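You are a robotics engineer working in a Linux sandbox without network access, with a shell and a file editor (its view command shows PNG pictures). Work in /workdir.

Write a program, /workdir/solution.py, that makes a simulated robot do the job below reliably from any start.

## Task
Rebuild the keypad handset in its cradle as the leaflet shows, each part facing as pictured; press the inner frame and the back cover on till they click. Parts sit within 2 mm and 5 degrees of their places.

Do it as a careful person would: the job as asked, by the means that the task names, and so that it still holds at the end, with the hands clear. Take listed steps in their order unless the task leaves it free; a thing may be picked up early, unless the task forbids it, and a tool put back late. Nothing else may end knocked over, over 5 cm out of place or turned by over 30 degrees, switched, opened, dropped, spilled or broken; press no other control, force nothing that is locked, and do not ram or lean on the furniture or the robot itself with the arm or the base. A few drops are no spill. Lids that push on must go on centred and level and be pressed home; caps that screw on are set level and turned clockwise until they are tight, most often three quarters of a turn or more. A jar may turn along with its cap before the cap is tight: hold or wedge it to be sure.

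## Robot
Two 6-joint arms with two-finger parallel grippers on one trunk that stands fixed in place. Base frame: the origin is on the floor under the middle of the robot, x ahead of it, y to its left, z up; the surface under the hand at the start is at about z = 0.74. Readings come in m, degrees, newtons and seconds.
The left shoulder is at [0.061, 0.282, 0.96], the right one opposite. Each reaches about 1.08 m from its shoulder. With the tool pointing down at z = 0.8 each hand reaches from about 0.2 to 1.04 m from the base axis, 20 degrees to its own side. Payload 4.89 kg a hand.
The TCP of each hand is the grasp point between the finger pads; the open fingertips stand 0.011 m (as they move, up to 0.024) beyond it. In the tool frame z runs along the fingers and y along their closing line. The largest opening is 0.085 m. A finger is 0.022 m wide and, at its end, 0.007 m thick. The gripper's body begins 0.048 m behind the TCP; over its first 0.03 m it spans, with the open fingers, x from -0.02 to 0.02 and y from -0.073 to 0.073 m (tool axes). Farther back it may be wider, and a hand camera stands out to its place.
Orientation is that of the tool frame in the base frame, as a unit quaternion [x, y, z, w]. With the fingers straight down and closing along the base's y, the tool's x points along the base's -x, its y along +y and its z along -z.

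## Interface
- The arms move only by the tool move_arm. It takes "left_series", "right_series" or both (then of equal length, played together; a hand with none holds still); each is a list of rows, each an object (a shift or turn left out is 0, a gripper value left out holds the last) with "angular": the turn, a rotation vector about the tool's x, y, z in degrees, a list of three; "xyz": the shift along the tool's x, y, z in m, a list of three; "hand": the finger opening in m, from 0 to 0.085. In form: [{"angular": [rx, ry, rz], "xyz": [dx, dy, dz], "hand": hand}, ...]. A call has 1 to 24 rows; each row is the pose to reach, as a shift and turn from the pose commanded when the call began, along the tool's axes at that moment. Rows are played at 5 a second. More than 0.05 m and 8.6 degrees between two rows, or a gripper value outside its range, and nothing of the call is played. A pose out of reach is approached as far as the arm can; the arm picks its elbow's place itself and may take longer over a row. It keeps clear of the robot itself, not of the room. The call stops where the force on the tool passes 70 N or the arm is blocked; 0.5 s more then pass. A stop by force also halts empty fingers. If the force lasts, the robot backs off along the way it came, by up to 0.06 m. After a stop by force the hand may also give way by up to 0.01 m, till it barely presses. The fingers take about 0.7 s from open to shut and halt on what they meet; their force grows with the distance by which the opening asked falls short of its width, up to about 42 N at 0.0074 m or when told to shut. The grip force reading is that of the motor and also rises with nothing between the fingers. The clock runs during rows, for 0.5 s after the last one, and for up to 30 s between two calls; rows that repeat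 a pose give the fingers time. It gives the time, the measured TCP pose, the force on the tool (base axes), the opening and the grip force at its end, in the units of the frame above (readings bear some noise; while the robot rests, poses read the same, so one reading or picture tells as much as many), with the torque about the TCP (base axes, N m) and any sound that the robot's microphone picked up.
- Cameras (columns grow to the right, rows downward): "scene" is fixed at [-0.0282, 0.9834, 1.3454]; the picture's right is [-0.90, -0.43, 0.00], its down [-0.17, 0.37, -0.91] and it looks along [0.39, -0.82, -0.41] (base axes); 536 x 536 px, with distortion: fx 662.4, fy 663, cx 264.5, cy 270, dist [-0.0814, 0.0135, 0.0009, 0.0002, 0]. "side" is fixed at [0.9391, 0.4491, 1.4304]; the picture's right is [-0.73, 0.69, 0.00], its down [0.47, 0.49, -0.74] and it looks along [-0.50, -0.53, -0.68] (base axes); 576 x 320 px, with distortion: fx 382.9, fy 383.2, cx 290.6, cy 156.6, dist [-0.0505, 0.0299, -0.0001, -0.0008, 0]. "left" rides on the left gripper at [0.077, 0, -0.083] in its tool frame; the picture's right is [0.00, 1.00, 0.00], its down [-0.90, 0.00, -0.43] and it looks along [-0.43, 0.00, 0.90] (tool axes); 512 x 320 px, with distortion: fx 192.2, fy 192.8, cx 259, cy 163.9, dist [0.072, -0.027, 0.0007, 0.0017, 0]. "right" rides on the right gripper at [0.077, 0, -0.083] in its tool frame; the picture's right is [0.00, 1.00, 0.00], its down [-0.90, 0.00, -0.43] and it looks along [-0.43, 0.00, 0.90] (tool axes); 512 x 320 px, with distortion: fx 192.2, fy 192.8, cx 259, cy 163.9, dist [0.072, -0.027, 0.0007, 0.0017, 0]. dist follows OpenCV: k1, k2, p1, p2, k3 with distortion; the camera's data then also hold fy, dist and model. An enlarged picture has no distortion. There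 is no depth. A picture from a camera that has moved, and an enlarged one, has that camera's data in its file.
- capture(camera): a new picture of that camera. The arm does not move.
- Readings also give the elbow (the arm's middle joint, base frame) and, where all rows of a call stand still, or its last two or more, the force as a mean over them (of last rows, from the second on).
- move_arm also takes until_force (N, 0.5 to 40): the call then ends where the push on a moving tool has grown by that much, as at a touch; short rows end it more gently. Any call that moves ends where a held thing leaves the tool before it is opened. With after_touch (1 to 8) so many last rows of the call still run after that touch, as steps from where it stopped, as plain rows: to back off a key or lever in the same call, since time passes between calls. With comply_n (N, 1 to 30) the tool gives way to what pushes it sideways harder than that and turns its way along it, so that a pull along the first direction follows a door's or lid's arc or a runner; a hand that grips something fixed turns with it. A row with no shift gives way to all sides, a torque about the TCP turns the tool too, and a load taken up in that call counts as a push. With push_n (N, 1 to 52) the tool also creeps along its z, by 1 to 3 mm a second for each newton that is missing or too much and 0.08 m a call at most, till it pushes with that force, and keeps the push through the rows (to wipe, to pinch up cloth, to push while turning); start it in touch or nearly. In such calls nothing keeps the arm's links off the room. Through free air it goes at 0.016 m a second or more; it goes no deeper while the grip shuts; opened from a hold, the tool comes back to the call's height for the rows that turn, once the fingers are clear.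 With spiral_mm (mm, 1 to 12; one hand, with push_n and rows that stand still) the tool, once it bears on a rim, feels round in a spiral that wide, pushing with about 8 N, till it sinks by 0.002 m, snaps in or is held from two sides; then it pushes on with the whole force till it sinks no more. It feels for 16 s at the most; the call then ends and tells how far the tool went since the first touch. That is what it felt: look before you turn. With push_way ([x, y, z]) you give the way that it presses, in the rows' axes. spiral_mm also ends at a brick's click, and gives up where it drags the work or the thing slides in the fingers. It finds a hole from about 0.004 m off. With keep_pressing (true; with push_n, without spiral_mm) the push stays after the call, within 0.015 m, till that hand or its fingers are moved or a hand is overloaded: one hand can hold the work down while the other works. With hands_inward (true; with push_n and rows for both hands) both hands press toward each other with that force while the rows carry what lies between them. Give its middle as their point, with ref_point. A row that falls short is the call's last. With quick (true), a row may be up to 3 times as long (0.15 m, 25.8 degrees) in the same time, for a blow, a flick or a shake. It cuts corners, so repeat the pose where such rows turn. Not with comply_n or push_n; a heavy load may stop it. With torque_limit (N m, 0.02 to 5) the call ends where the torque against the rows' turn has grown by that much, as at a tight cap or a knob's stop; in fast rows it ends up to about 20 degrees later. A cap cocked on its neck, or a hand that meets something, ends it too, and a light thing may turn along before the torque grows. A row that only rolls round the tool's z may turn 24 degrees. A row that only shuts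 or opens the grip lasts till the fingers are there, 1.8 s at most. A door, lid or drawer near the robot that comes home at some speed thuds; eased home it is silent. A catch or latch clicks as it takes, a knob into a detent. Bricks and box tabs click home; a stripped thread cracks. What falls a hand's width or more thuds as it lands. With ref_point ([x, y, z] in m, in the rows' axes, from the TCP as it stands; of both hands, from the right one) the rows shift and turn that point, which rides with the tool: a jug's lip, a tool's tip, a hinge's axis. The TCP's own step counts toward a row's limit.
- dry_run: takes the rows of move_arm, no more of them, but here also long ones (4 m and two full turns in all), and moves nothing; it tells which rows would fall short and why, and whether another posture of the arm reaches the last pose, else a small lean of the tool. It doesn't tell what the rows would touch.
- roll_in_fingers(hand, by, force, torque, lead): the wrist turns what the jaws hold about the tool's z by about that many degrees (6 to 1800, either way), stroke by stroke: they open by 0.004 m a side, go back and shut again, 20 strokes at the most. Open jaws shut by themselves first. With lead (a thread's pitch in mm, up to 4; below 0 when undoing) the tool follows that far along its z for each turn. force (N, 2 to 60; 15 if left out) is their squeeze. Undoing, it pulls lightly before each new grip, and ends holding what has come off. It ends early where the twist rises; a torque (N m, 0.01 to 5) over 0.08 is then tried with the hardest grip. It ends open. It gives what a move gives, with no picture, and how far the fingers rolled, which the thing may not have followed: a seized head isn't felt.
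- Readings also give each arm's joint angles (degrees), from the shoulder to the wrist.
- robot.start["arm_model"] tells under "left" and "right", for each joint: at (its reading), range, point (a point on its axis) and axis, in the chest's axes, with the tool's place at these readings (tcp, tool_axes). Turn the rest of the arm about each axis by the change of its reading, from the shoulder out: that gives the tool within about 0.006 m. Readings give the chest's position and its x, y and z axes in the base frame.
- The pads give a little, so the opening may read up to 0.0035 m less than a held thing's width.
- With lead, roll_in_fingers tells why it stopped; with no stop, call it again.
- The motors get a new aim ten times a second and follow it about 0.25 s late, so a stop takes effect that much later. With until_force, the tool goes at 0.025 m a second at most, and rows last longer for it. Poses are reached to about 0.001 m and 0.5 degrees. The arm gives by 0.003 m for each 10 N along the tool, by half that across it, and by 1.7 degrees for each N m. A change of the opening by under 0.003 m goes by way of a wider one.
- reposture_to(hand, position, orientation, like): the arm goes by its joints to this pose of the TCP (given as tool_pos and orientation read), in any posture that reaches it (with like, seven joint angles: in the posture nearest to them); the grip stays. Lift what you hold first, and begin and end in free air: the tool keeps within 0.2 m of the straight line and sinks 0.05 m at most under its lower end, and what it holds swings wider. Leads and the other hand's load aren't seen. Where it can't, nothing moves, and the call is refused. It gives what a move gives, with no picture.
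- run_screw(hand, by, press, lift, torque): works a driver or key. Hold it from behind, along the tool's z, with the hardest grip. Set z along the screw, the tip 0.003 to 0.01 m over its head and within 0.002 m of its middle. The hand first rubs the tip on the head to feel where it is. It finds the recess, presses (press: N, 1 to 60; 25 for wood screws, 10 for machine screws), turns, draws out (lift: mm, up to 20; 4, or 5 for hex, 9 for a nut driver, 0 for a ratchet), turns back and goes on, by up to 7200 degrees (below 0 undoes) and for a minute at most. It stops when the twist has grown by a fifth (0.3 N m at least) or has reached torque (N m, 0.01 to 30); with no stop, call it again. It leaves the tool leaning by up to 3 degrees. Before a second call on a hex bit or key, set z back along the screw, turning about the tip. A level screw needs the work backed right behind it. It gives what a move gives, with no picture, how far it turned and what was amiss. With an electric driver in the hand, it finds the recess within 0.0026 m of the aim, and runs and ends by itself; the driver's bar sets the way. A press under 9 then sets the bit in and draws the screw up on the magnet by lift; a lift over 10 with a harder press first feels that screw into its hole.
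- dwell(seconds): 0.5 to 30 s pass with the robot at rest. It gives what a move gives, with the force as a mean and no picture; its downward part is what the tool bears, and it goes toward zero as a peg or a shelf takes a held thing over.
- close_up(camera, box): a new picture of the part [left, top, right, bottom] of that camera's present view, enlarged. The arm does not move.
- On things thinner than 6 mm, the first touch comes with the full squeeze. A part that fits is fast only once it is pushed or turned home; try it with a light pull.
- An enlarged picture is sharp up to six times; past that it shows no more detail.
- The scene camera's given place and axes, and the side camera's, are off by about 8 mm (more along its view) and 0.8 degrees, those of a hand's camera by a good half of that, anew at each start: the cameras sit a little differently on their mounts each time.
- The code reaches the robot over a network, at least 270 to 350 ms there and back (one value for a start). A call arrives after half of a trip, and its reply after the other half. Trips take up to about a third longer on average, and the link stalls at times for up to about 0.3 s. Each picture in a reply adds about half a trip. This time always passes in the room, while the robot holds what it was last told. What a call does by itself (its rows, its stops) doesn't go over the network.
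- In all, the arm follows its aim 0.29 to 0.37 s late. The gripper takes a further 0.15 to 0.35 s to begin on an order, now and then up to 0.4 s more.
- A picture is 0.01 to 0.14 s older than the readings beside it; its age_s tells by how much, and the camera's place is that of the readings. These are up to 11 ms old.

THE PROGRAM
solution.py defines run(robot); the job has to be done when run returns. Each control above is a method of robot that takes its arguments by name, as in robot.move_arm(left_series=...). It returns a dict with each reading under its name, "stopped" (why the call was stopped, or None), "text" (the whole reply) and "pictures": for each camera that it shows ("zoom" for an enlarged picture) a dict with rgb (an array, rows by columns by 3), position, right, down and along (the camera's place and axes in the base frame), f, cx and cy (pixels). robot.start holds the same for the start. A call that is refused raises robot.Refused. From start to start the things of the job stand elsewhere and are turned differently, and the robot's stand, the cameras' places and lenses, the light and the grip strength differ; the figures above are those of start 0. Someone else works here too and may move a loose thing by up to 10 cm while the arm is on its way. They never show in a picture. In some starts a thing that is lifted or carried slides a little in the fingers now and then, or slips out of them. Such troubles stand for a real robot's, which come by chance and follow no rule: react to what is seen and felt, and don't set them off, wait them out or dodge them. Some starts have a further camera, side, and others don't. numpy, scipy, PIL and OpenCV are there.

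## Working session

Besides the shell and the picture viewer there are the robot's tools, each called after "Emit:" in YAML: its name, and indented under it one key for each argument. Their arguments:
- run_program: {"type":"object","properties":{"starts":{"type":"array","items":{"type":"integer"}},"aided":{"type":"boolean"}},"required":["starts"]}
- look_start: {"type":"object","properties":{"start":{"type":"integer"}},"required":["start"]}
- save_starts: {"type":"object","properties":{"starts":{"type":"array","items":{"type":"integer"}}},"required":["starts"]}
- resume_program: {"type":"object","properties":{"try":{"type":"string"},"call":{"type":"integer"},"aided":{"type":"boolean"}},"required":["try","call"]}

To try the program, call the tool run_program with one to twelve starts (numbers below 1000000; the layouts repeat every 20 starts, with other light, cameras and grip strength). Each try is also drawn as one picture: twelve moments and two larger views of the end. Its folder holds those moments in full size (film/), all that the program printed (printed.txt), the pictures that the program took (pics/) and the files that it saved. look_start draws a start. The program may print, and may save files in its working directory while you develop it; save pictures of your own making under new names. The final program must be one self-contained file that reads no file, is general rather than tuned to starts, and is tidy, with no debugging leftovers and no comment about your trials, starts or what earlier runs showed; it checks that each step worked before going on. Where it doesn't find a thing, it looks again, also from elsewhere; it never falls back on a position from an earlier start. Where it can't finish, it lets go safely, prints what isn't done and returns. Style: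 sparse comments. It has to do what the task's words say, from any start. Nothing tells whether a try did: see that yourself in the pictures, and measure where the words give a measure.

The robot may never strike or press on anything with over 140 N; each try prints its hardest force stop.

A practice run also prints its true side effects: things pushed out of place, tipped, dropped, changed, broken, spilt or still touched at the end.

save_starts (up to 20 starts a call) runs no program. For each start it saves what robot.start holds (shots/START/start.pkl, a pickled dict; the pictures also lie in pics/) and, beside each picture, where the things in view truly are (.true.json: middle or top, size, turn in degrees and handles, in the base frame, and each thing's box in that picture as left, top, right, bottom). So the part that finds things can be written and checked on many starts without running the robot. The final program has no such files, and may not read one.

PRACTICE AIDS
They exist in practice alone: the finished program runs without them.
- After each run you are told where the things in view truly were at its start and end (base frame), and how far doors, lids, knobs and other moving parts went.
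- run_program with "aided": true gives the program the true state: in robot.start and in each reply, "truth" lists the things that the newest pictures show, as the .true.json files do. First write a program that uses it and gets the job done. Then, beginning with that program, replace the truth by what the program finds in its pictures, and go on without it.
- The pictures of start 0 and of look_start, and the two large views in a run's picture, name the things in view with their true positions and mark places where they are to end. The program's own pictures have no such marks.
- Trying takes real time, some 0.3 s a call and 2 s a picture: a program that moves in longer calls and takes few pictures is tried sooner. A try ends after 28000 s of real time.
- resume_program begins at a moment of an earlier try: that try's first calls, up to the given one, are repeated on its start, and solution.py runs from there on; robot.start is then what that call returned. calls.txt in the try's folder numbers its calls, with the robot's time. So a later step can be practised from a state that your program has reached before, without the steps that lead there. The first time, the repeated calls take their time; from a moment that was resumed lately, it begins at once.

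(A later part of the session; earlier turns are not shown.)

View /workdir/pics/m_scene.png

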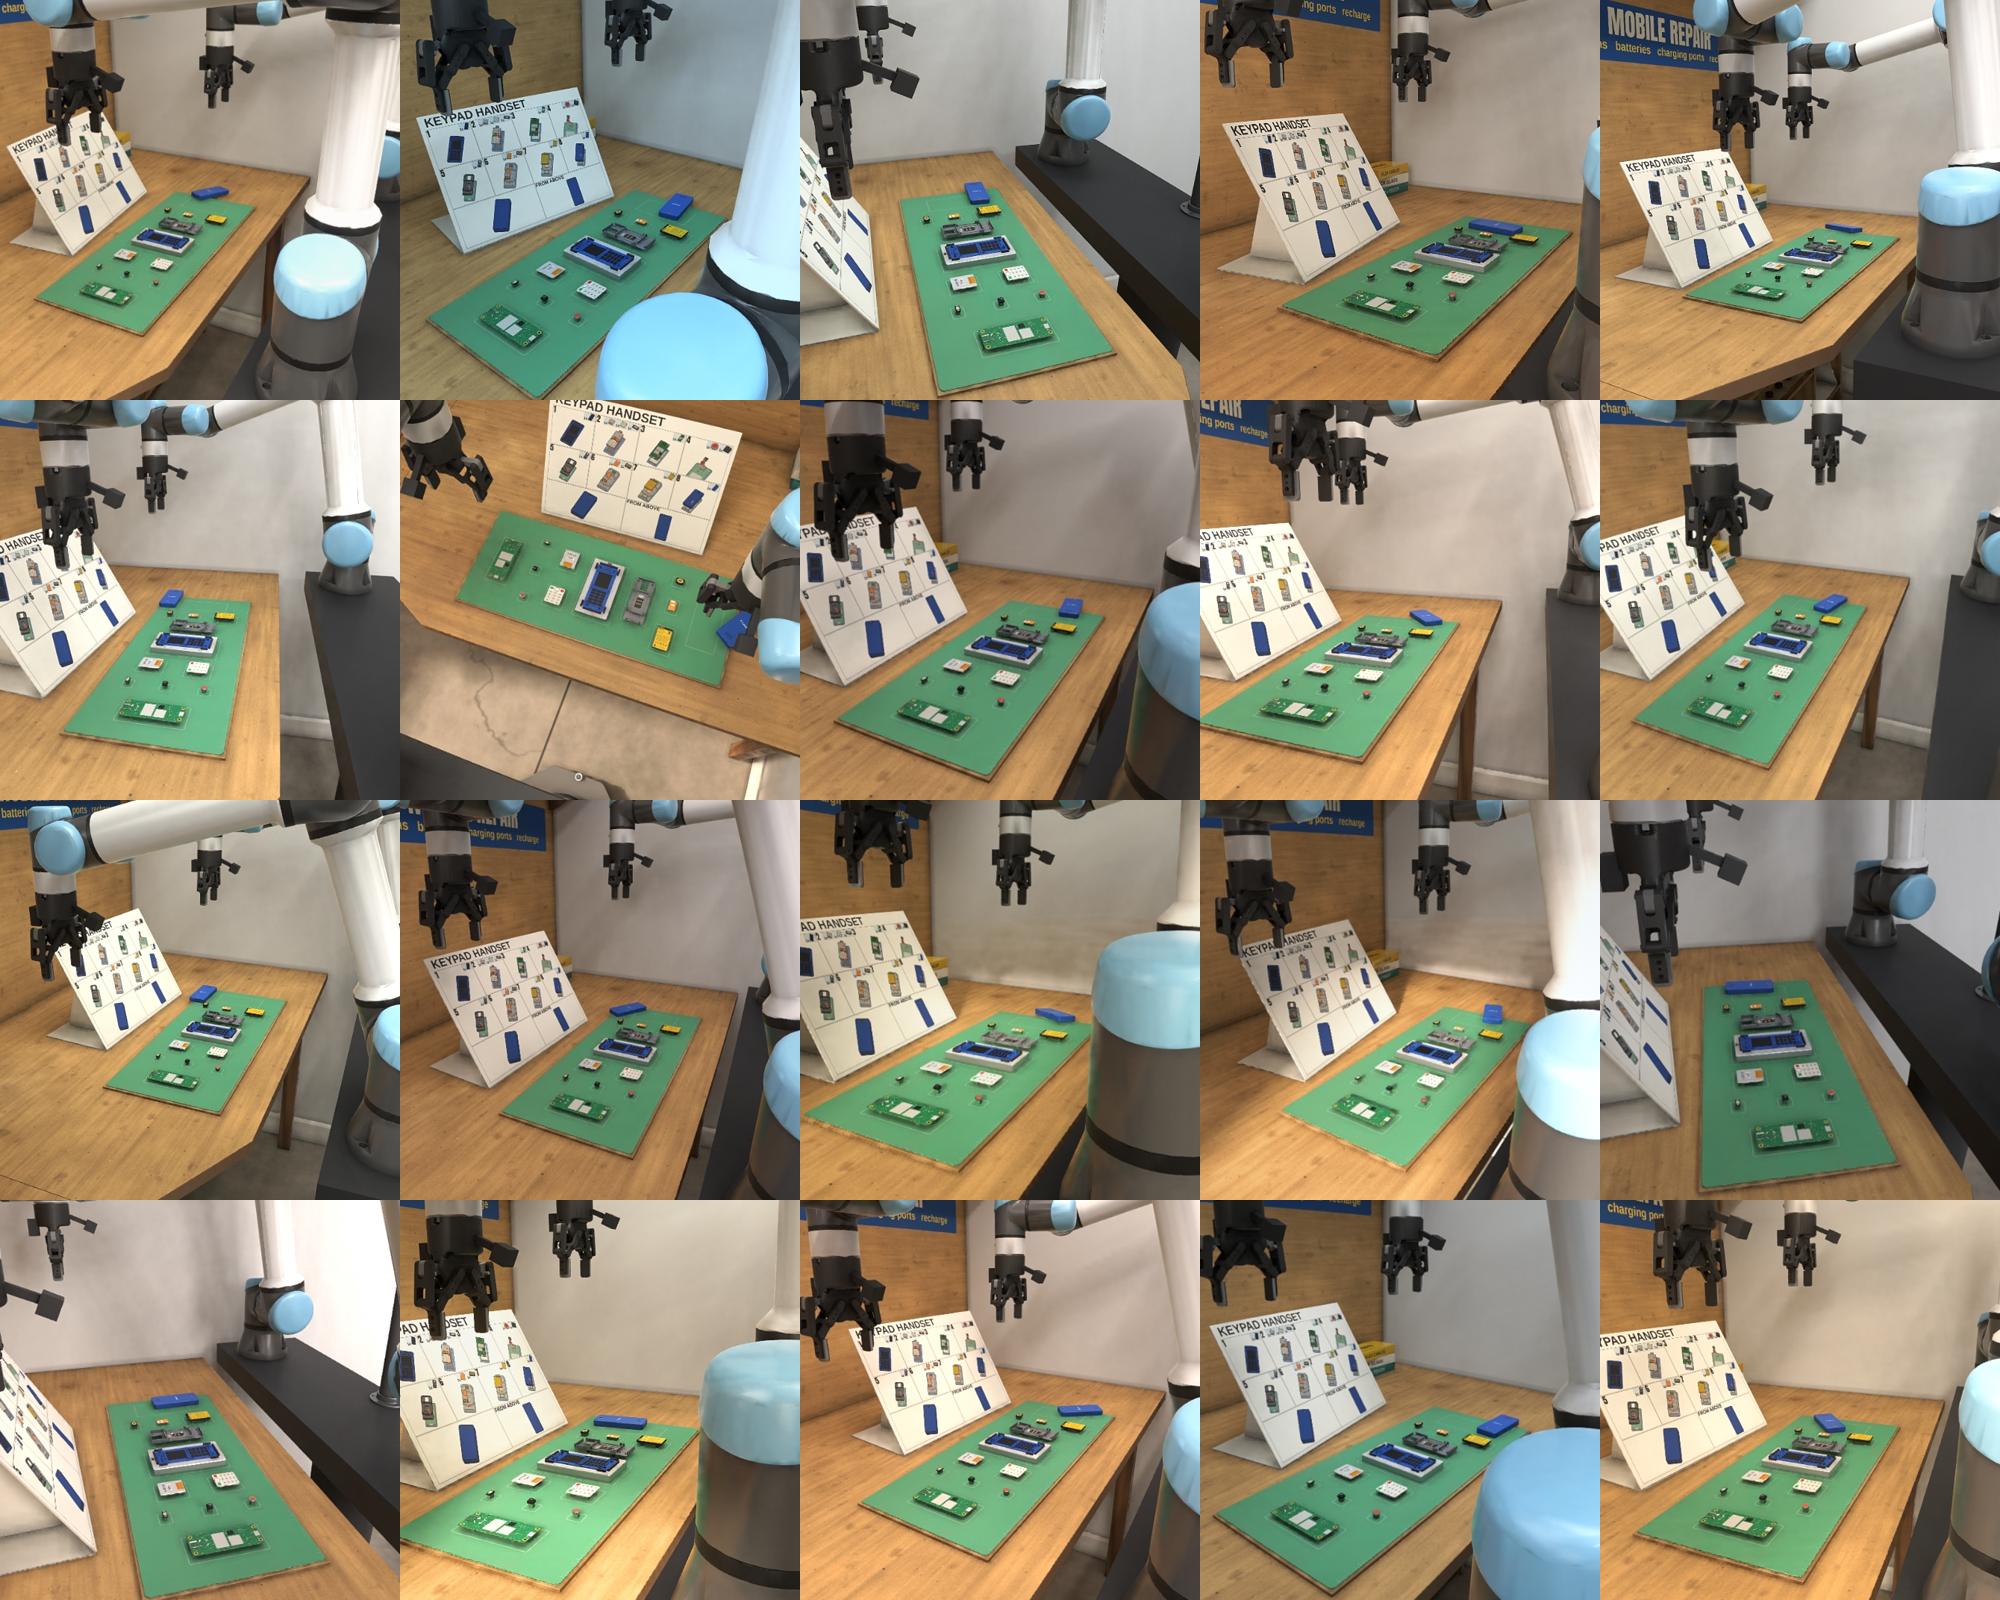

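View /workdir/pics/m_right.png

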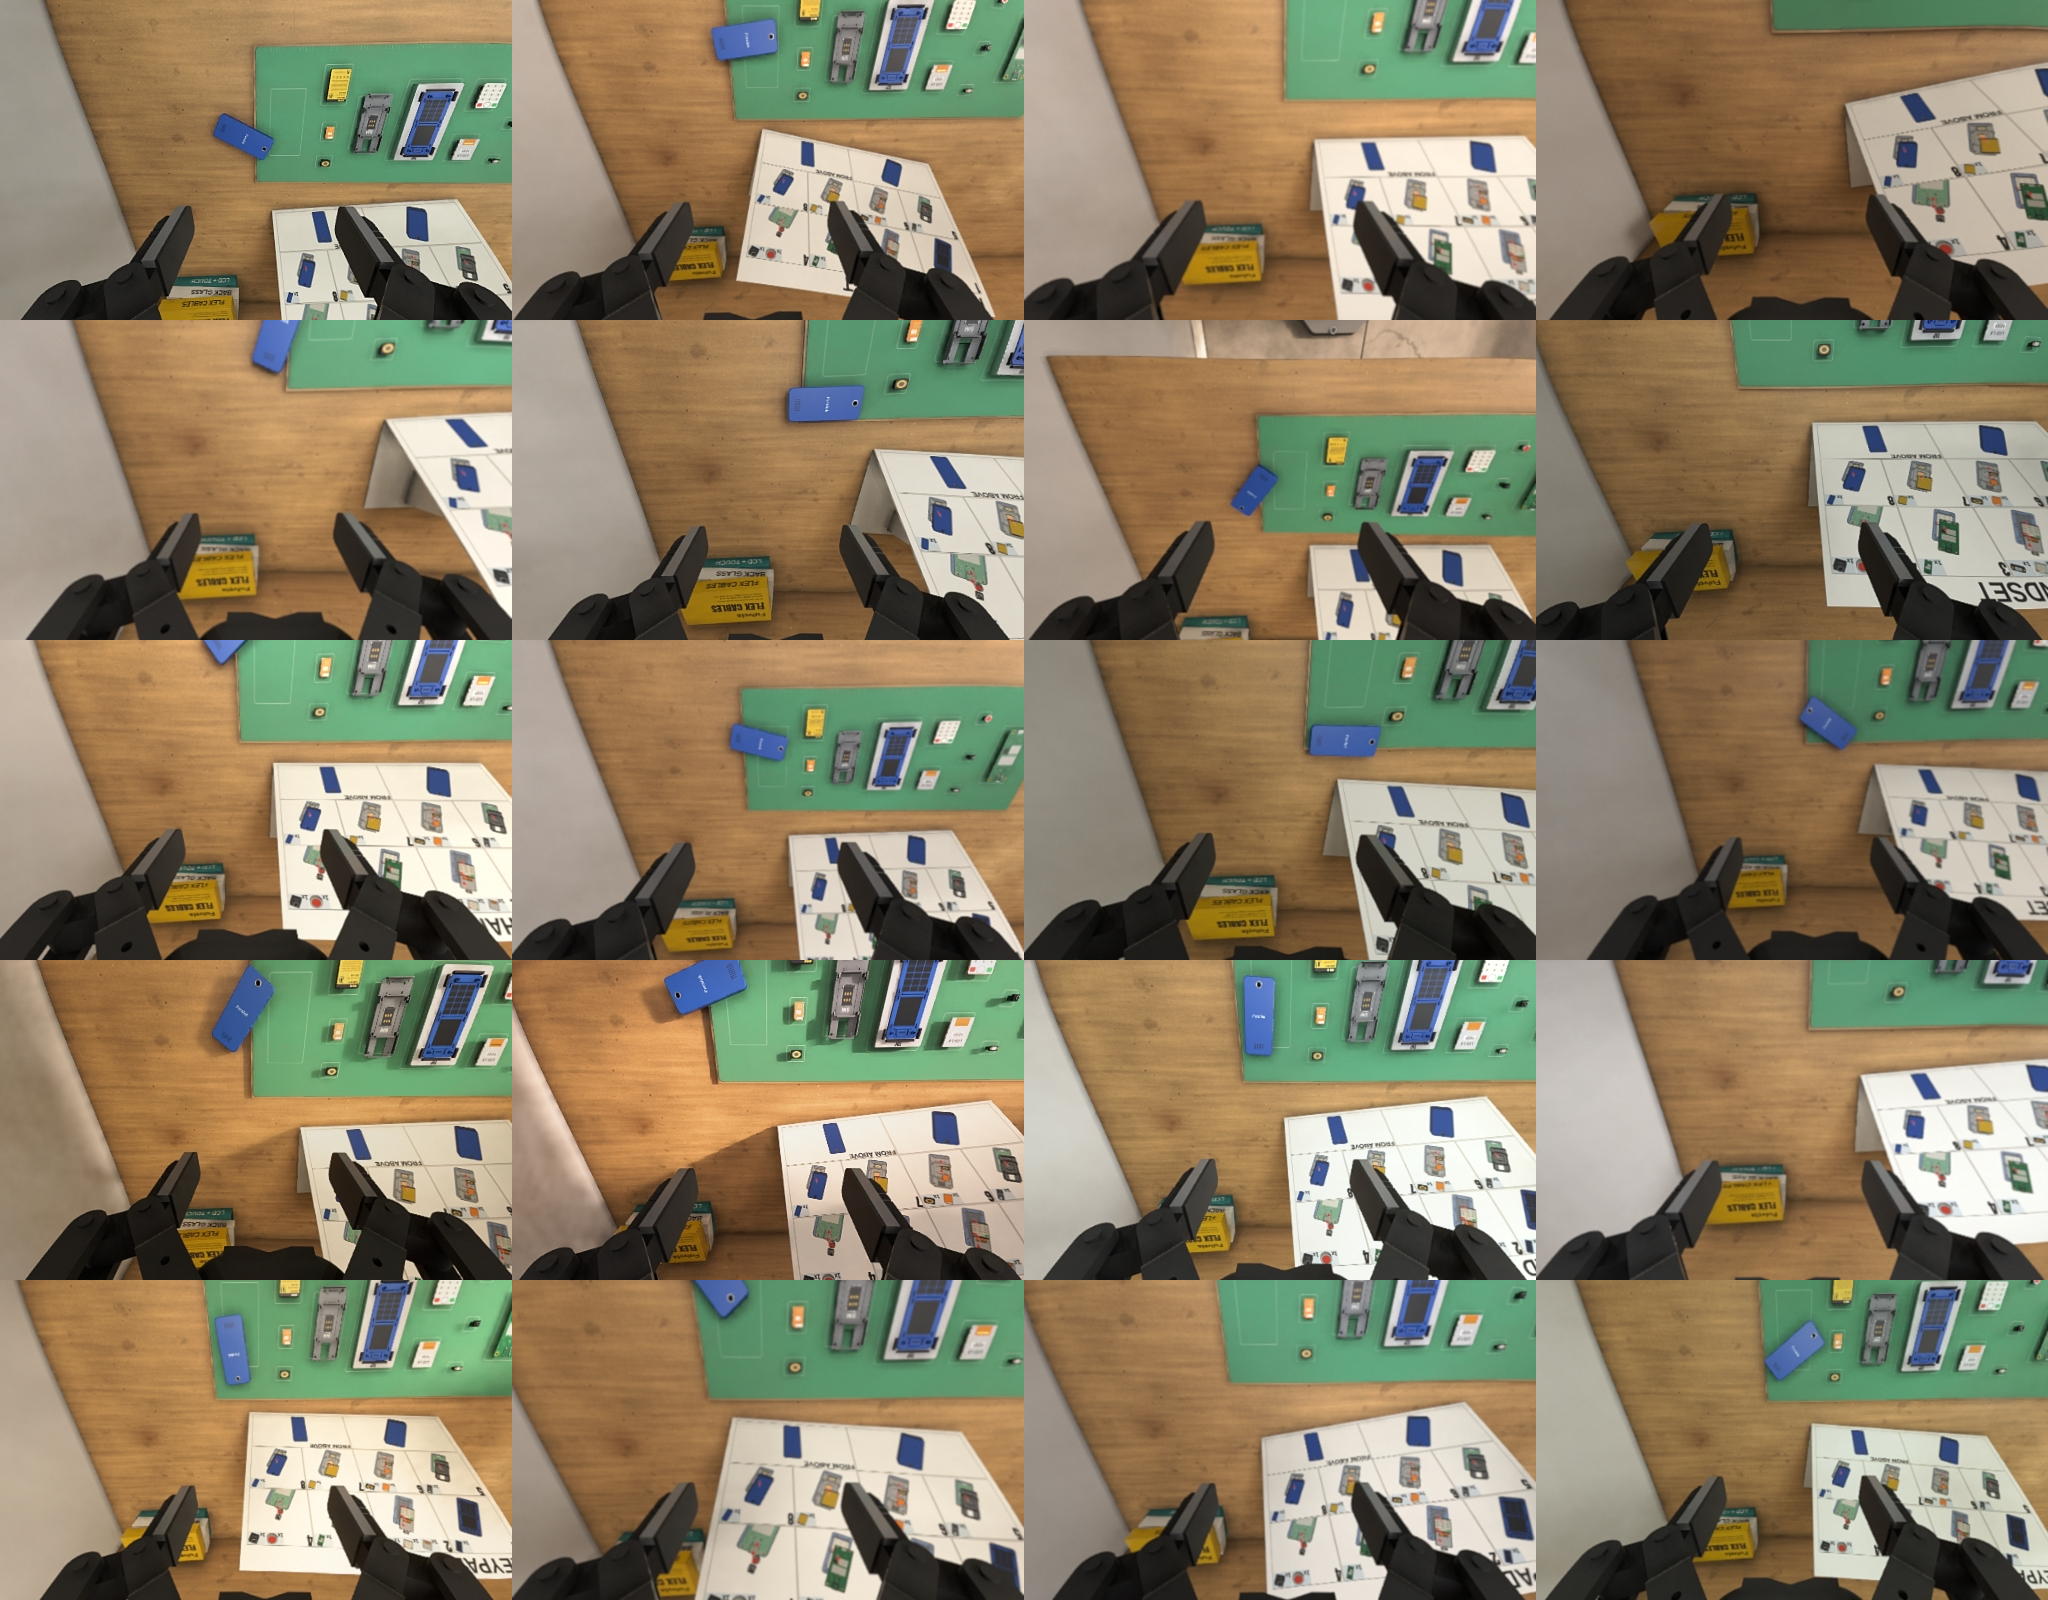

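```bash
mkdir -p /workdir/dev; cd /workdir; cat > dev/base.py <<'EOF'
import numpy as np, cv2, pickle
from scipy.spatial.transform import Rotation as Rot
from PIL import Image

DOWN = Rot.from_quat([0, 1, 0, 0])

def down(yaw=0.0, pitch=0.0):
    return Rot.from_euler('z', yaw, degrees=True) * Rot.from_euler('y', pitch, degrees=True) * DOWN

class Arm:
    def __init__(s, robot, side):
        s.robot, s.side = robot, side
        s.take(robot.start)
        s.cp, s.cr = s.p.copy(), s.r
    def take(s, rep):
        s.rep = rep
        s.p = np.array(rep[s.side + '_tool_pos'])
        s.r = Rot.from_quat(rep[s.side + '_orientation'])
        s.f = np.array(rep[s.side + '_wrist_force'])
        s.w = rep[s.side + '_opening']
    def go(s, p=None, r=None, hand=None, step=0.04, hold=0, **kw):
        p = s.cp if p is None else np.array(p, float)
        r = s.cr if r is None else r
        while True:
            d = s.cr.inv().apply(p - s.cp)
            a = (s.cr.inv() * r).as_rotvec(degrees=True)
            n = max(1, int(np.ceil(max(np.linalg.norm(d) / step, np.linalg.norm(a) / 8))))
            m = min(n, 24 - hold)
            rows = []
            for i in list(range(1, m + 1)) + [m] * hold:
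                row = dict(xyz=(d * i / n).tolist(), angular=(a * i / n).tolist())
                if hand is not None: row['hand'] = hand
                rows.append(row)
            rep = s.robot.move_arm(**{s.side + '_series': rows}, **kw)
            s.take(rep)
            if rep['stopped']:
                s.cp, s.cr = s.p.copy(), s.r
                return rep
            s.cp = s.cp + s.cr.apply(d * m / n)
            s.cr = s.cr * Rot.from_rotvec(a * m / n, degrees=True)
            if m == n: return rep
EOF
cat dev/base.py > solution.py; cat >> solution.py <<'EOF'

def run(robot):
    L = Arm(robot, 'left'); R = Arm(robot, 'right')
    def snap(name, cam, box=None):
        r = robot.capture(camera=cam) if box is None else robot.close_up(camera=cam, box=box)
        p = r['pictures']['zoom' if box is not None else cam]
        Image.fromarray(p['rgb']).save(name + '.png')
        pickle.dump(p, open(name + '.pkl', 'wb'))
        print(name, {k: (v if k != 'rgb' else v.shape) for k, v in p.items()}, r.get('time'), list(r))
    rep = R.go([0.42, -0.35, 1.05]); print(rep['text'], list(rep), list(rep['pictures']))
    rep = L.go([0.52, -0.02, 1.02], down(0, -45)); print(rep['text'])
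    snap('leaf', 'left')
    for i, x in enumerate((128, 213, 298)):
        for j, y in enumerate((20, 100, 180)):
            snap(f'leaf_{i}{j}', 'left', [x, y, x + 86, y + 80])
    snap('leafs', 'scene', [0, 100, 300, 330])
EOF
```

```text
(no output)
```

Emit:
run_program:
  starts: [1]

```text
start 1: the program ran to its end; ended at 11 s after 13 calls; force stops 0; side effects: none; picture: runs/002_start1/film.png
truly, at the start (base frame, m): white keypad middle [0.363, 0.145, 0.756], turned -90.0 degrees; silver display middle [0.463, 0.145, 0.756], turned -90.0 degrees; small black earpiece middle [0.488, 0.215, 0.756], turned -90.0 degrees; green main board middle [0.413, 0.295, 0.756], turned -90.0 degrees; square phone camera middle [0.413, 0.215, 0.758], turned -90.0 degrees; round vibration motor middle [0.338, 0.215, 0.757], turned -90.0 degrees; gold loudspeaker middle [0.493, -0.12, 0.757], turned -90.0 degrees; orange sim card middle [0.428, -0.12, 0.755], turned -90.0 degrees; yellow battery middle [0.343, -0.12, 0.758], turned -90.0 degrees; grey inner frame middle [0.413, -0.045, 0.759], turned -90.0 degrees; blue back cover middle [0.399, -0.234, 0.755], turned 8.0 degrees; keypad phone leaflet middle [0.706, -0.022, 0.873], turned -103.0 degrees; blue front shell middle [0.413, 0.05, 0.767], turned -90.0 degrees; aluminium cradle middle [0.413, 0.05, 0.757], turned -90.0 degrees; green work board middle [0.413, 0.05, 0.747], turned -90.0 degrees
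truly, at the end (base frame, m): white keypad middle [0.363, 0.145, 0.756], turned -90.0 degrees; silver display middle [0.463, 0.145, 0.756], turned -90.0 degrees; small black earpiece middle [0.488, 0.215, 0.756], turned -90.0 degrees; green main board middle [0.413, 0.295, 0.756], turned -90.0 degrees; square phone camera middle [0.413, 0.215, 0.758], turned -90.0 degrees; round vibration motor middle [0.338, 0.215, 0.757], turned -90.0 degrees; gold loudspeaker middle [0.493, -0.12, 0.757], turned -90.0 degrees; orange sim card middle [0.428, -0.12, 0.755], turned -90.0 degrees; yellow battery middle [0.343, -0.12, 0.758], turned -90.0 degrees; grey inner frame middle [0.413, -0.045, 0.759], turned -90.0 degrees; blue back cover middle [0.399, -0.234, 0.755], turned 8.0 degrees; keypad phone leaflet middle [0.706, -0.022, 0.873], turned -103.0 degrees; blue front shell middle [0.413, 0.05, 0.767], turned -90.0 degrees; aluminium cradle middle [0.413, 0.05, 0.757], turned -90.0 degrees; green work board middle [0.413, 0.05, 0.747], turned -90.0 degrees
it has an f, cx and cy of its own', 'pictures']
leaf_10 {'position': array([ 0.4055, -0.0185,  1.0246]), 'right': array([-0.004 ,  1.    , -0.0033]), 'down': array([0.3372, 0.0044, 0.9414]), 'along': array([ 0.9414,  0.0026, -0.3372]), 'f': 804.6, 'cx': 268.5, 'cy': 583.7, 'age_s': 0.017, 'rgb': (320, 512, 3)} None ['stopped', 'text', '4.19 times; it has an f, cx and cy of its own', 'pictures']
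leaf_11 {'position': array([ 0.4055, -0.0185,  1.0246]), 'right': array([-0.0039,  1.    , -0.0032]), 'down': array([0.3373, 0.0044, 0.9414]), 'along': array([ 0.9414,  0.0026, -0.3373]), 'f': 775.6, 'cx': 268.1, 'cy': 255.3, 'age_s': 0.041, 'rgb': (320, 512, 3)} None ['stopped', 'text', '4.04 times; it has an f, cx and cy of its own', 'pictures']
leaf_12 {'position': array([ 0.4055, -0.0185,  1.0246]), 'right': array([-0.0039,  1.    , -0.0033]), 'down': array([0.3372, 0.0044, 0.9414]), 'along': array([ 0.9414,  0.0026, -0.3373]), 'f': 785.4, 'cx': 268.2, 'cy': -65.2, 'age_s': 0.038, 'rgb': (320, 512, 3)} None ['stopped', 'text', '4.09 times; it has an f, cx and cy of its own', 'pictures']
leaf_20 {'position': array([ 0.4055, -0.0185,  1.0246]), 'right': array([-0.004 ,  1.    , -0.0033]), 'down': array([0.3372, 0.0045, 0.9414]), 'along': array([ 0.9414,  0.0026, -0.3372]), 'f': 796.2, 'cx': -72.7, 'cy': 576.2, 'age_s': 0.042, 'rgb': (320, 512, 3)} None ['stopped', 'text', '4.14 times; it has an f, cx and cy of its own', 'pictures']
leaf_21 {'position': array([ 0.4055, -0.0185,  1.0246]), 'right': array([-0.004 ,  1.    , -0.0032]), 'down': array([0.3373, 0.0044, 0.9414]), 'along': array([ 0.9414,  0.0026, -0.3373]), 'f': 778.0, 'cx': -68.3, 'cy': 255.3, 'age_s': 0.022, 'rgb': (320, 512, 3)} None ['stopped', 'text', '4.05 times; it has an f, cx and cy of its own', 'pictures']
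leaf_22 {'position': array([ 0.4055, -0.0185,  1.0246]), 'right': array([-0.0039,  1.    , -0.0033]), 'down': array([0.3372, 0.0045, 0.9414]), 'along': array([ 0.9414,  0.0026, -0.3372]), 'f': 784.6, 'cx': -70.1, 'cy': -63.5, 'age_s': 0.036, 'rgb': (320, 512, 3)} None ['stopped', 'text', '4.08 times; it has an f, cx and cy of its own', 'pictures']
leafs {'position': array([-0.0247,  0.626 ,  1.2507]), 'right': array([-0.7918, -0.6108,  0.    ]), 'down': array([-0.2798,  0.3626, -0.8889]), 'along': array([ 0.543 , -0.7038, -0.458 ]), 'f': 1016.1, 'cx': 473.4, 'cy': 367.0, 'age_s': 0.084, 'rgb': (536, 536, 3)} None ['stopped', 'text', '1.75 times; it has an f, cx and cy of its own', 'pictures']
```

```bash
cd /workdir; ls runs/002_start1 runs/002_start1/*/; head -c 3000 runs/002_start1/printed.txt; cat runs/002_start1/calls.txt
```

```text
runs/002_start1:
calls.txt
film
film.png
leaf.pkl
leaf.png
leaf_00.pkl
leaf_00.png
leaf_01.pkl
leaf_01.png
leaf_02.pkl
leaf_02.png
leaf_10.pkl
leaf_10.png
leaf_11.pkl
leaf_11.png
leaf_12.pkl
leaf_12.png
leaf_20.pkl
leaf_20.png
leaf_21.pkl
leaf_21.png
leaf_22.pkl
leaf_22.png
leafs.pkl
leafs.png
pics
printed.txt
solution.py

runs/002_start1/film/:
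00_0s.png
01_0s.png
02_5s.png
03_5s.png
04_5s.png
05_5s.png
06_11s.png
07_11s.png
08_11s.png
09_11s.png
10_11s.png
11_11s.png

runs/002_start1/pics/:
000_left.json
000_left.png
000_right.json
000_right.png
000_scene.json
000_scene.png
000_side.json
000_side.png
003_left.json
003_left.png
004_zoom.json
004_zoom.png
006_zoom.json
006_zoom.png
007_zoom.json
007_zoom.png
008_zoom.json
008_zoom.png
009_zoom.json
009_zoom.png
010_zoom.json
010_zoom.png
011_zoom.json
011_zoom.png
012_zoom.json
012_zoom.png
013_zoom.json
013_zoom.png
014_zoom.json
014_zoom.png
time: 1.9
left_tool_pos: [0.5057, 0.2416, 1.0959]
left_orientation: [0.0, 1.0, 0.0, 0.0]
left_wrist_force: [-0.5, -0.5, -0.4]
left_wrist_torque: [0.0, -0.03, 0.02]
left_opening: 0.0853
left_finger_force: 0.1
left_joint angles: [5.6, -3.8, 0.0, 100.6, 96.8, 90.0, 5.6]
left_elbow: [0.0312, 0.4151, 1.3813]
right_tool_pos: [0.4172, -0.3494, 1.0495]
right_orientation: [0.0, 1.0, 0.003, 0.001]
right_wrist_force: [-0.3, 0.7, 0.1]
right_wrist_torque: [0.0, -0.01, 0.0]
right_opening: 0.0852
right_finger_force: 0.1
right_joint angles: [-10.6, -20.4, 0.0, 120.2, 99.8, 89.7, -10.6]
right_elbow: [-0.0866, -0.386, 1.3595]
right joints allow a turn about the tool's z of: [180.0, -160.0]
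chest position: [0.0, -0.0002, 0.9601]
chest axes: [[1.0, -0.0001, 0.0], [0.0001, 1.0, 0.0], [0.0, 0.0, 1.0]] ['stopped', 'text', 'time', 'left_tool_pos', 'left_orientation', 'left_wrist_force', 'left_wrist_torque', 'left_opening', 'left_finger_force', 'left_joint angles', 'left_elbow', 'right_tool_pos', 'right_orientation', 'right_wrist_force', 'right_wrist_torque', 'right_opening', 'right_finger_force', 'right_joint angles', 'right_elbow', "right joints allow a turn about the tool's z of", 'chest position', 'chest axes', 'pictures'] []
time: 4.3
left_tool_pos: [0.5183, -0.0186, 1.0207]
left_orientation: [-0.003, 0.925, 0.0, 0.38]
left_wrist_force: [0.2, -0.6, -0.4]
left_wrist_torque: [0.03, 0.01, -0.01]
left_opening: 0.0853
left_finger_force: 0.0
left_joint angles: [42.0, 15.6, 0.0, 111.4, 163.3, 118.2, 32.9]
left_elbow: [0.14, 0.338, 1.366]
right_tool_pos: [0.4176, -0.3492, 1.0496]
right_orientation: [0.0, 1.0, 0.0, 0.0]
right_wrist_force: [0.0, -0.2, 0.8]
right_wrist_torque: [0.04, -0.02, -0.03]
right_opening: 0.0852
right_finger_force: 0.0
right_joint angles: [-10.4, -20.2, 0.0, 120.1, 99.8, 90.0, -10.4]
right_elbow: [-0.0844, -0.3895, 1.3599]
left joints allow a turn about the tool's z of: [200.0, -140.0]
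chest position: [-0.0001, -0.0003, 0.9601]
chest axes: [[1.0, -0.0001, 0.0], [0.0001, 1.0, 0.0001], [0.0, -0.0001, 1.0]]
leaf {'position': array([ 0.4051, -0.018 ,  1.0245]), 'right': array([-0.004 ,  1.    , -0.0031]), 'down': array([0.3372, 0.0043, 0.9414]), 'along': array([ 0.9414,  0.0027, -0.3372]), 'f': 192.2, 'cx': 259.0, 'cy': 163.9, 'fy': 192.8, 'dist': array([ 0.072 , -0.027 ,  0.0007,  0.0017,  0.    ]), 'model': 'radial', 'age_s': 0.031, 'rgb': (320, 512, 3)} None ['stopped', 'text', 'taken', 'pictures']
leaf_00 {'position': array([ 0.4055, -0.0185,  1.0245]), 'right': array([-0.0039,  1.    , -0.0032]), 'down': array([0.3373, 0.0044, 0.9414]), 'along': array([ 0.9414,  0.0026, -0.3373]), 'f': 796.2, 'cx': 610.8, 'cy': 576.5, 'age_s': 0.018, 'rgb': (320, 512, 3)} None ['stopped', 'text', '4.14 times; it has an f, cx and cy of its own', 'pictures']
leaf_01 {'position': array([ 0.4055, -0.0185,  1.0246]), 'right': array([-0.0039,  1.    , -0.0033]), 'down': array([0.3373, 0.0044, 0.9414]), 'along': array([ 0.9414,  0.0026, -0.3373]), 'f': 777.2, 'cx': 604.9, 'cy1 1.9 s move_arm
2 4.3 s move_arm
3 4.7 s capture
4 5.3 s close_up
5 5.9 s close_up
6 6.5 s close_up
7 7.0 s close_up
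8 7.7 s close_up
9 8.3 s close_up
10 8.9 s close_up
11 9.6 s close_up
12 10.2 s close_up
13 10.8 s close_up
```

View /workdir/runs/002_start1/leaf.png

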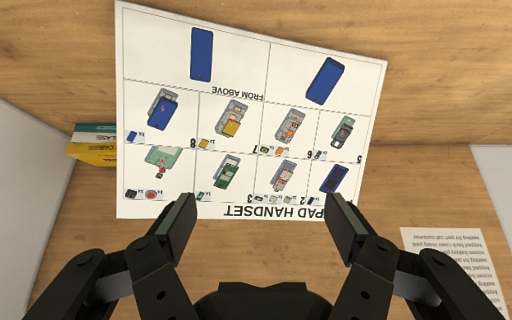

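```bash
cd /workdir; cat > dev/stitch.py <<'EOF'
import pickle, numpy as np, cv2
from PIL import Image
F=192.2*6
out=np.zeros((1500,1800,3),np.uint8)
for i in range(3):
  for j in range(3):
    p=pickle.load(open(f'runs/002_start1/leaf_{i}{j}.pkl','rb'))
    s=F/p['f']
    M=np.array([[s,0,900-p['cx']*s],[0,s,1000-p['cy']*s]])
    w=cv2.warpAffine(p['rgb'],M,(1800,1500),flags=cv2.INTER_CUBIC)
    m=cv2.warpAffine(np.ones((320,512),np.uint8),M,(1800,1500),flags=cv2.INTER_NEAREST)
    m=cv2.erode(m,np.ones((5,5),np.uint8))>0
    out[m]=w[m]
Image.fromarray(out[::-1,::-1]).crop((50,100,1800,1000)).save('pics/leaf.png')
EOF
python3 dev/stitch.py
```

```text
(no output)
```

View /workdir/pics/leaf.png

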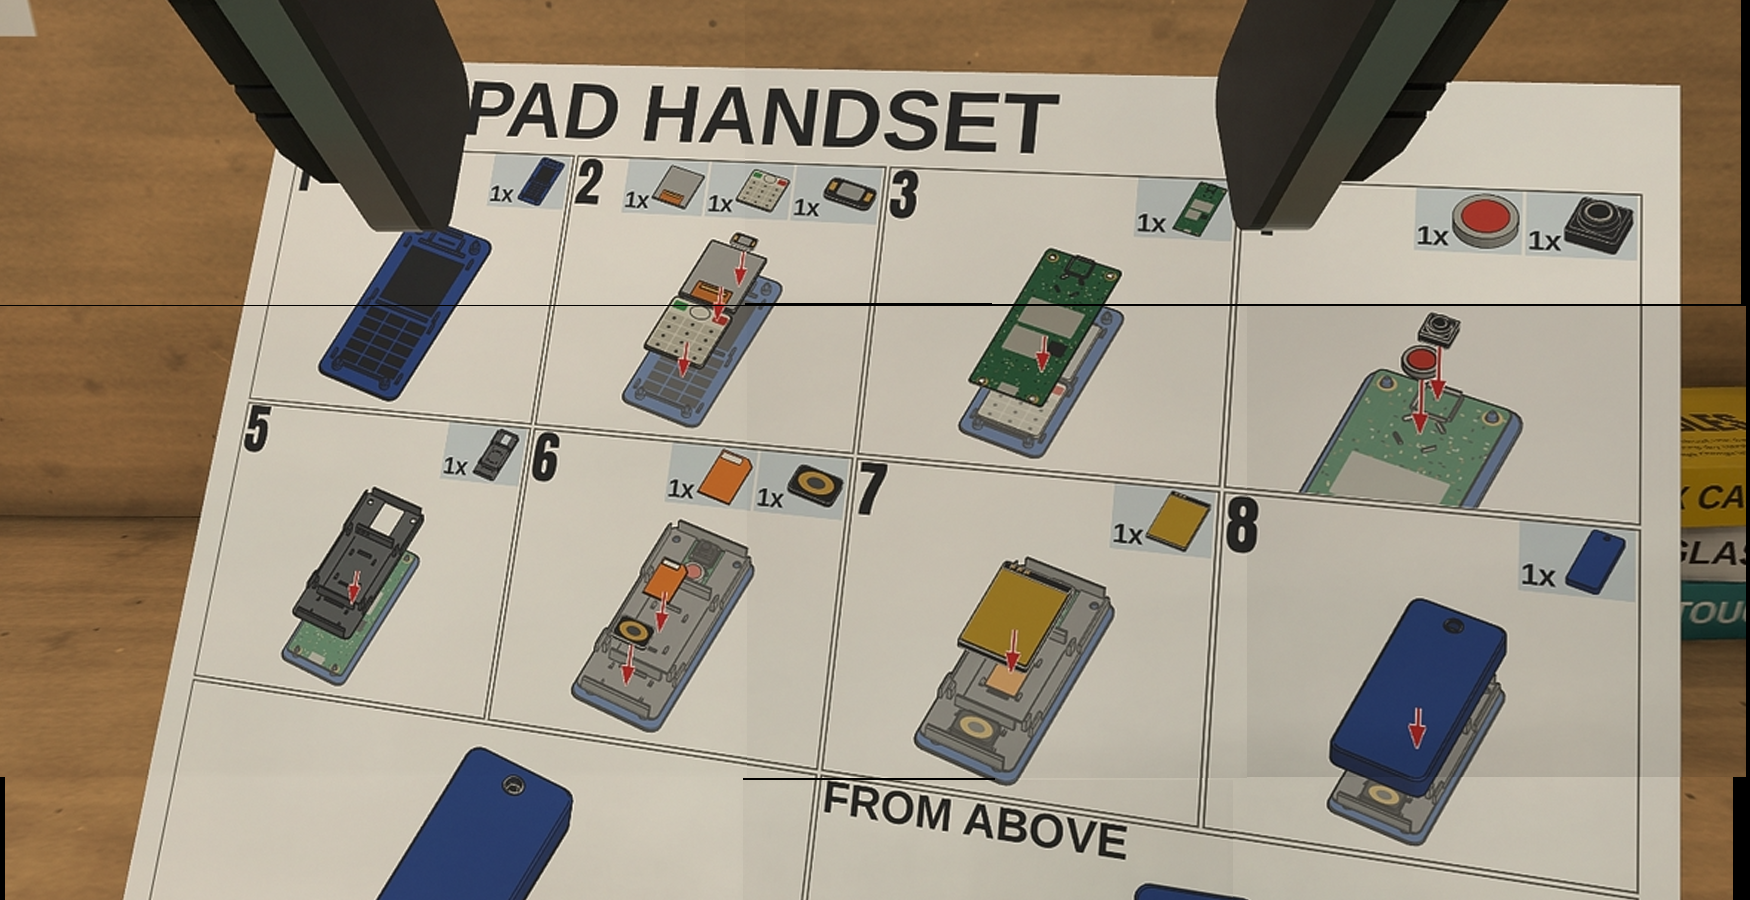

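```bash
cd /workdir; cat >> dev/base.py <<'EOF'

CAM_AT = np.array([0.077, 0, -0.083])

def project(c, P):
    q = (np.atleast_2d(P) - c['position']) @ np.array([c['right'], c['down'], c['along']]).T
    x, y = q[:, 0] / q[:, 2], q[:, 1] / q[:, 2]
    if 'dist' in c:
        k1, k2, p1, p2, k3 = c['dist']
        r2 = x * x + y * y
        k = 1 + r2 * (k1 + r2 * (k2 + r2 * k3))
        x, y = x * k + 2 * p1 * x * y + p2 * (r2 + 2 * x * x), y * k + p1 * (r2 + 2 * y * y) + 2 * p2 * x * y
    return np.stack([c['cx'] + c['f'] * x, c['cy'] + c.get('fy', c['f']) * y], 1)

def snap(robot, name, cam, box=None):
    r = robot.capture(camera=cam) if box is None else robot.close_up(camera=cam, box=[int(round(b)) for b in box])
    p = r['pictures']['zoom' if box is not None else cam]
    Image.fromarray(p['rgb']).save(name + '.png')
    pickle.dump(p, open(name + '.pkl', 'wb'))
    return p
EOF
cat dev/base.py > solution.py; cat >> solution.py <<'EOF'

def run(robot):
    L = Arm(robot, 'left'); R = Arm(robot, 'right')
    T = {t['name']: t for t in robot.start['truth']} if isinstance(robot.start['truth'], list) else robot.start['truth']
    print(robot.start['truth'])
    R.go([0.42, -0.45, 1.05])
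    r = down(90, 25.4)
    for name in ['blue front shell', 'white keypad', 'silver display', 'small black earpiece', 'green main board', 'square phone camera', 'round vibration motor', 'grey inner frame', 'gold loudspeaker', 'orange sim card', 'yellow battery', 'blue back cover']:
        t = T[name]
        c = np.array(t['centre'])
        r = down(0, 25.4)
        p = c + [0, 0, 0.17] - r.apply(CAM_AT)
        L.go(p, r, hold=2)
        print(name, p, L.p, L.p - p)
        k = name.split()[-1]
        if max(t['size']) > 0.1:
            if k == 'shell': snap(robot, k + '_w', 'left')
            for i, y in enumerate((110, 164, 218)):
                snap(robot, f'{k}_{i}', 'left', [259 - 48, y - 30, 259 + 48, y + 30])
        elif max(t['size']) > 0.03:
            snap(robot, k, 'left', [259 - 56, 164 - 35, 259 + 56, 164 + 35])
        else:
            snap(robot, k, 'left', [259 - 43, 164 - 27, 259 + 43, 164 + 27])
    L.go([0.45, 0, 1.0], down(0, 0))
    L.go([0.58, -0.0, 0.97], down(-13, -30))
    c = snap(robot, 'leaf', 'left')
EOF
```

```text
(no output)
```

Emit:
run_program:
  starts: [1]
  aided: true

```text
start 1: the program ran to its end; ended at 47 s after 37 calls; force stops 0; side effects: none; picture: runs/003_start1/film.png
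truly, at the start (base frame, m): white keypad middle [0.363, 0.145, 0.756], turned -90.0 degrees; silver display middle [0.463, 0.145, 0.756], turned -90.0 degrees; small black earpiece middle [0.488, 0.215, 0.756], turned -90.0 degrees; green main board middle [0.413, 0.295, 0.756], turned -90.0 degrees; square phone camera middle [0.413, 0.215, 0.758], turned -90.0 degrees; round vibration motor middle [0.338, 0.215, 0.757], turned -90.0 degrees; gold loudspeaker middle [0.493, -0.12, 0.757], turned -90.0 degrees; orange sim card middle [0.428, -0.12, 0.755], turned -90.0 degrees; yellow battery middle [0.343, -0.12, 0.758], turned -90.0 degrees; grey inner frame middle [0.413, -0.045, 0.759], turned -90.0 degrees; blue back cover middle [0.399, -0.234, 0.755], turned 8.0 degrees; keypad phone leaflet middle [0.706, -0.022, 0.873], turned -103.0 degrees; blue front shell middle [0.413, 0.05, 0.767], turned -90.0 degrees; aluminium cradle middle [0.413, 0.05, 0.757], turned -90.0 degrees; green work board middle [0.413, 0.05, 0.747], turned -90.0 degrees
truly, at the end (base frame, m): white keypad middle [0.363, 0.145, 0.756], turned -90.0 degrees; silver display middle [0.463, 0.145, 0.756], turned -90.0 degrees; small black earpiece middle [0.488, 0.215, 0.756], turned -90.0 degrees; green main board middle [0.413, 0.295, 0.756], turned -90.0 degrees; square phone camera middle [0.413, 0.215, 0.758], turned -90.0 degrees; round vibration motor middle [0.338, 0.215, 0.757], turned -90.0 degrees; gold loudspeaker middle [0.493, -0.12, 0.757], turned -90.0 degrees; orange sim card middle [0.428, -0.12, 0.755], turned -90.0 degrees; yellow battery middle [0.343, -0.12, 0.758], turned -90.0 degrees; grey inner frame middle [0.413, -0.045, 0.759], turned -90.0 degrees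; blue back cover middle [0.399, -0.234, 0.755], turned 8.0 degrees; keypad phone leaflet middle [0.706, -0.022, 0.873], turned -103.0 degrees; blue front shell middle [0.413, 0.05, 0.767], turned -90.0 degrees; aluminium cradle middle [0.413, 0.05, 0.757], turned -90.0 degrees; green work board middle [0.413, 0.05, 0.747], turned -90.0 degrees
], 'yaw': -90.0, 'tilt': 0, 'foot_top_z': [0.755, 0.756]}, {'name': 'yellow battery', 'centre': [0.343, -0.12, 0.758], 'size': [0.034, 0.053, 0.005], 'yaw': -90.0, 'tilt': 0, 'foot_top_z': [0.755, 0.76]}, {'name': 'grey inner frame', 'centre': [0.413, -0.045, 0.759], 'size': [0.046, 0.112, 0.008], 'yaw': -90.0, 'tilt': 0, 'foot_top_z': [0.755, 0.763]}, {'name': 'blue back cover', 'centre': [0.399, -0.234, 0.755], 'size': [0.05, 0.116, 0.014], 'yaw': 8.0, 'tilt': 0, 'foot_top_z': [0.748, 0.762]}, {'name': 'keypad phone leaflet', 'centre': [0.706, -0.022, 0.873], 'size': [0.42, 0.193, 0.265], 'yaw': -103.0, 'tilt': 0, 'foot_top_z': [0.74, 1.005]}, {'name': 'blue front shell', 'centre': [0.413, 0.05, 0.767], 'size': [0.05, 0.116, 0.009], 'yaw': -90.0, 'tilt': 0, 'foot_top_z': [0.762, 0.771]}, {'name': 'aluminium cradle', 'centre': [0.413, 0.05, 0.757], 'size': [0.076, 0.142, 0.018], 'yaw': -90.0, 'tilt': 0, 'foot_top_z': [0.748, 0.766]}, {'name': 'green work board', 'centre': [0.413, 0.05, 0.747], 'size': [0.64, 0.27, 0.015], 'yaw': -90.0, 'tilt': 0, 'foot_top_z': [0.74, 0.755]}]
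blue front shell [0.4469552  0.05       0.82899517] [0.4457 0.0512 0.8286] [-0.0012552   0.0012     -0.00039517]
white keypad [0.3969552  0.145      0.81799517] [0.3954 0.1453 0.8186] [-0.0015552   0.0003      0.00060483]
silver display [0.4969552  0.145      0.81799517] [0.4966 0.1448 0.8167] [-0.0003552  -0.0002     -0.00129517]
small black earpiece [0.5219552  0.215      0.81799517] [0.5216 0.216  0.8192] [-0.0003552   0.001       0.00120483]
green main board [0.4469552  0.295      0.81799517] [0.4463 0.2965 0.8187] [-0.0006552   0.0015      0.00070483]
square phone camera [0.4469552  0.215      0.81999517] [0.4457 0.2168 0.8205] [-0.0012552   0.0018      0.00050483]
round vibration motor [0.3719552  0.215      0.81899517] [0.369  0.2159 0.8184] [-0.0029552   0.0009     -0.00059517]
grey inner frame [ 0.4469552  -0.045       0.82099517] [ 0.4469 -0.0443  0.8211] [-5.5201478e-05  7.0000000e-04  1.0483458e-04]
gold loudspeaker [ 0.5269552  -0.12        0.81899517] [ 0.5272 -0.1201  0.8186] [ 0.0002448  -0.0001     -0.00039517]
orange sim card [ 0.4619552  -0.12        0.81699517] [ 0.4627 -0.1208  0.816 ] [ 0.0007448  -0.0008     -0.00099517]
yellow battery [ 0.3769552  -0.12        0.81999517] [ 0.377  -0.1195  0.8197] [ 4.4798522e-05  5.0000000e-04 -2.9516542e-04]
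blue back cover [ 0.4329552  -0.234       0.81699517] [ 0.4323 -0.232   0.8165] [-0.0006552   0.002      -0.00049517]
```

```bash
cd /workdir; cat > dev/mont.py <<'EOF'
import sys
from PIL import Image, ImageDraw
def mont(files, out, cols=3, scale=1.0, rot=False, label=True):
    ims=[Image.open(f).convert('RGB') for f in files]
    if rot: ims=[i.rotate(180) for i in ims]
    w=int(max(i.width for i in ims)*scale); h=int(max(i.height for i in ims)*scale)
    W=Image.new('RGB',(cols*w,((len(ims)+cols-1)//cols)*h))
    for k,i in enumerate(ims):
        i=i.resize((int(i.width*scale),int(i.height*scale)),Image.BICUBIC)
        if label: ImageDraw.Draw(i).text((2,2),files[k].split('/')[-1][:-4],fill=(255,255,0))
        W.paste(i,((k%cols)*w,(k//cols)*h))
    W.save(out)
if __name__=='__main__':
    mont(sys.argv[5:],sys.argv[1],int(sys.argv[2]),float(sys.argv[3]),bool(int(sys.argv[4])))
EOF
cd runs/003_start1; python3 ../../dev/mont.py ../../pics/a.png 3 1.2 1 shell_2.png board_2.png frame_2.png shell_1.png board_1.png frame_1.png shell_0.png board_0.png frame_0.png;  python3 ../../dev/mont.py ../../pics/b.png 3 1.2 1 keypad.png display.png earpiece.png camera.png motor.png loudspeaker.png card.png battery.png shell_w.png cover_0.png cover_1.png cover_2.png
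```

```text
(no output)
```

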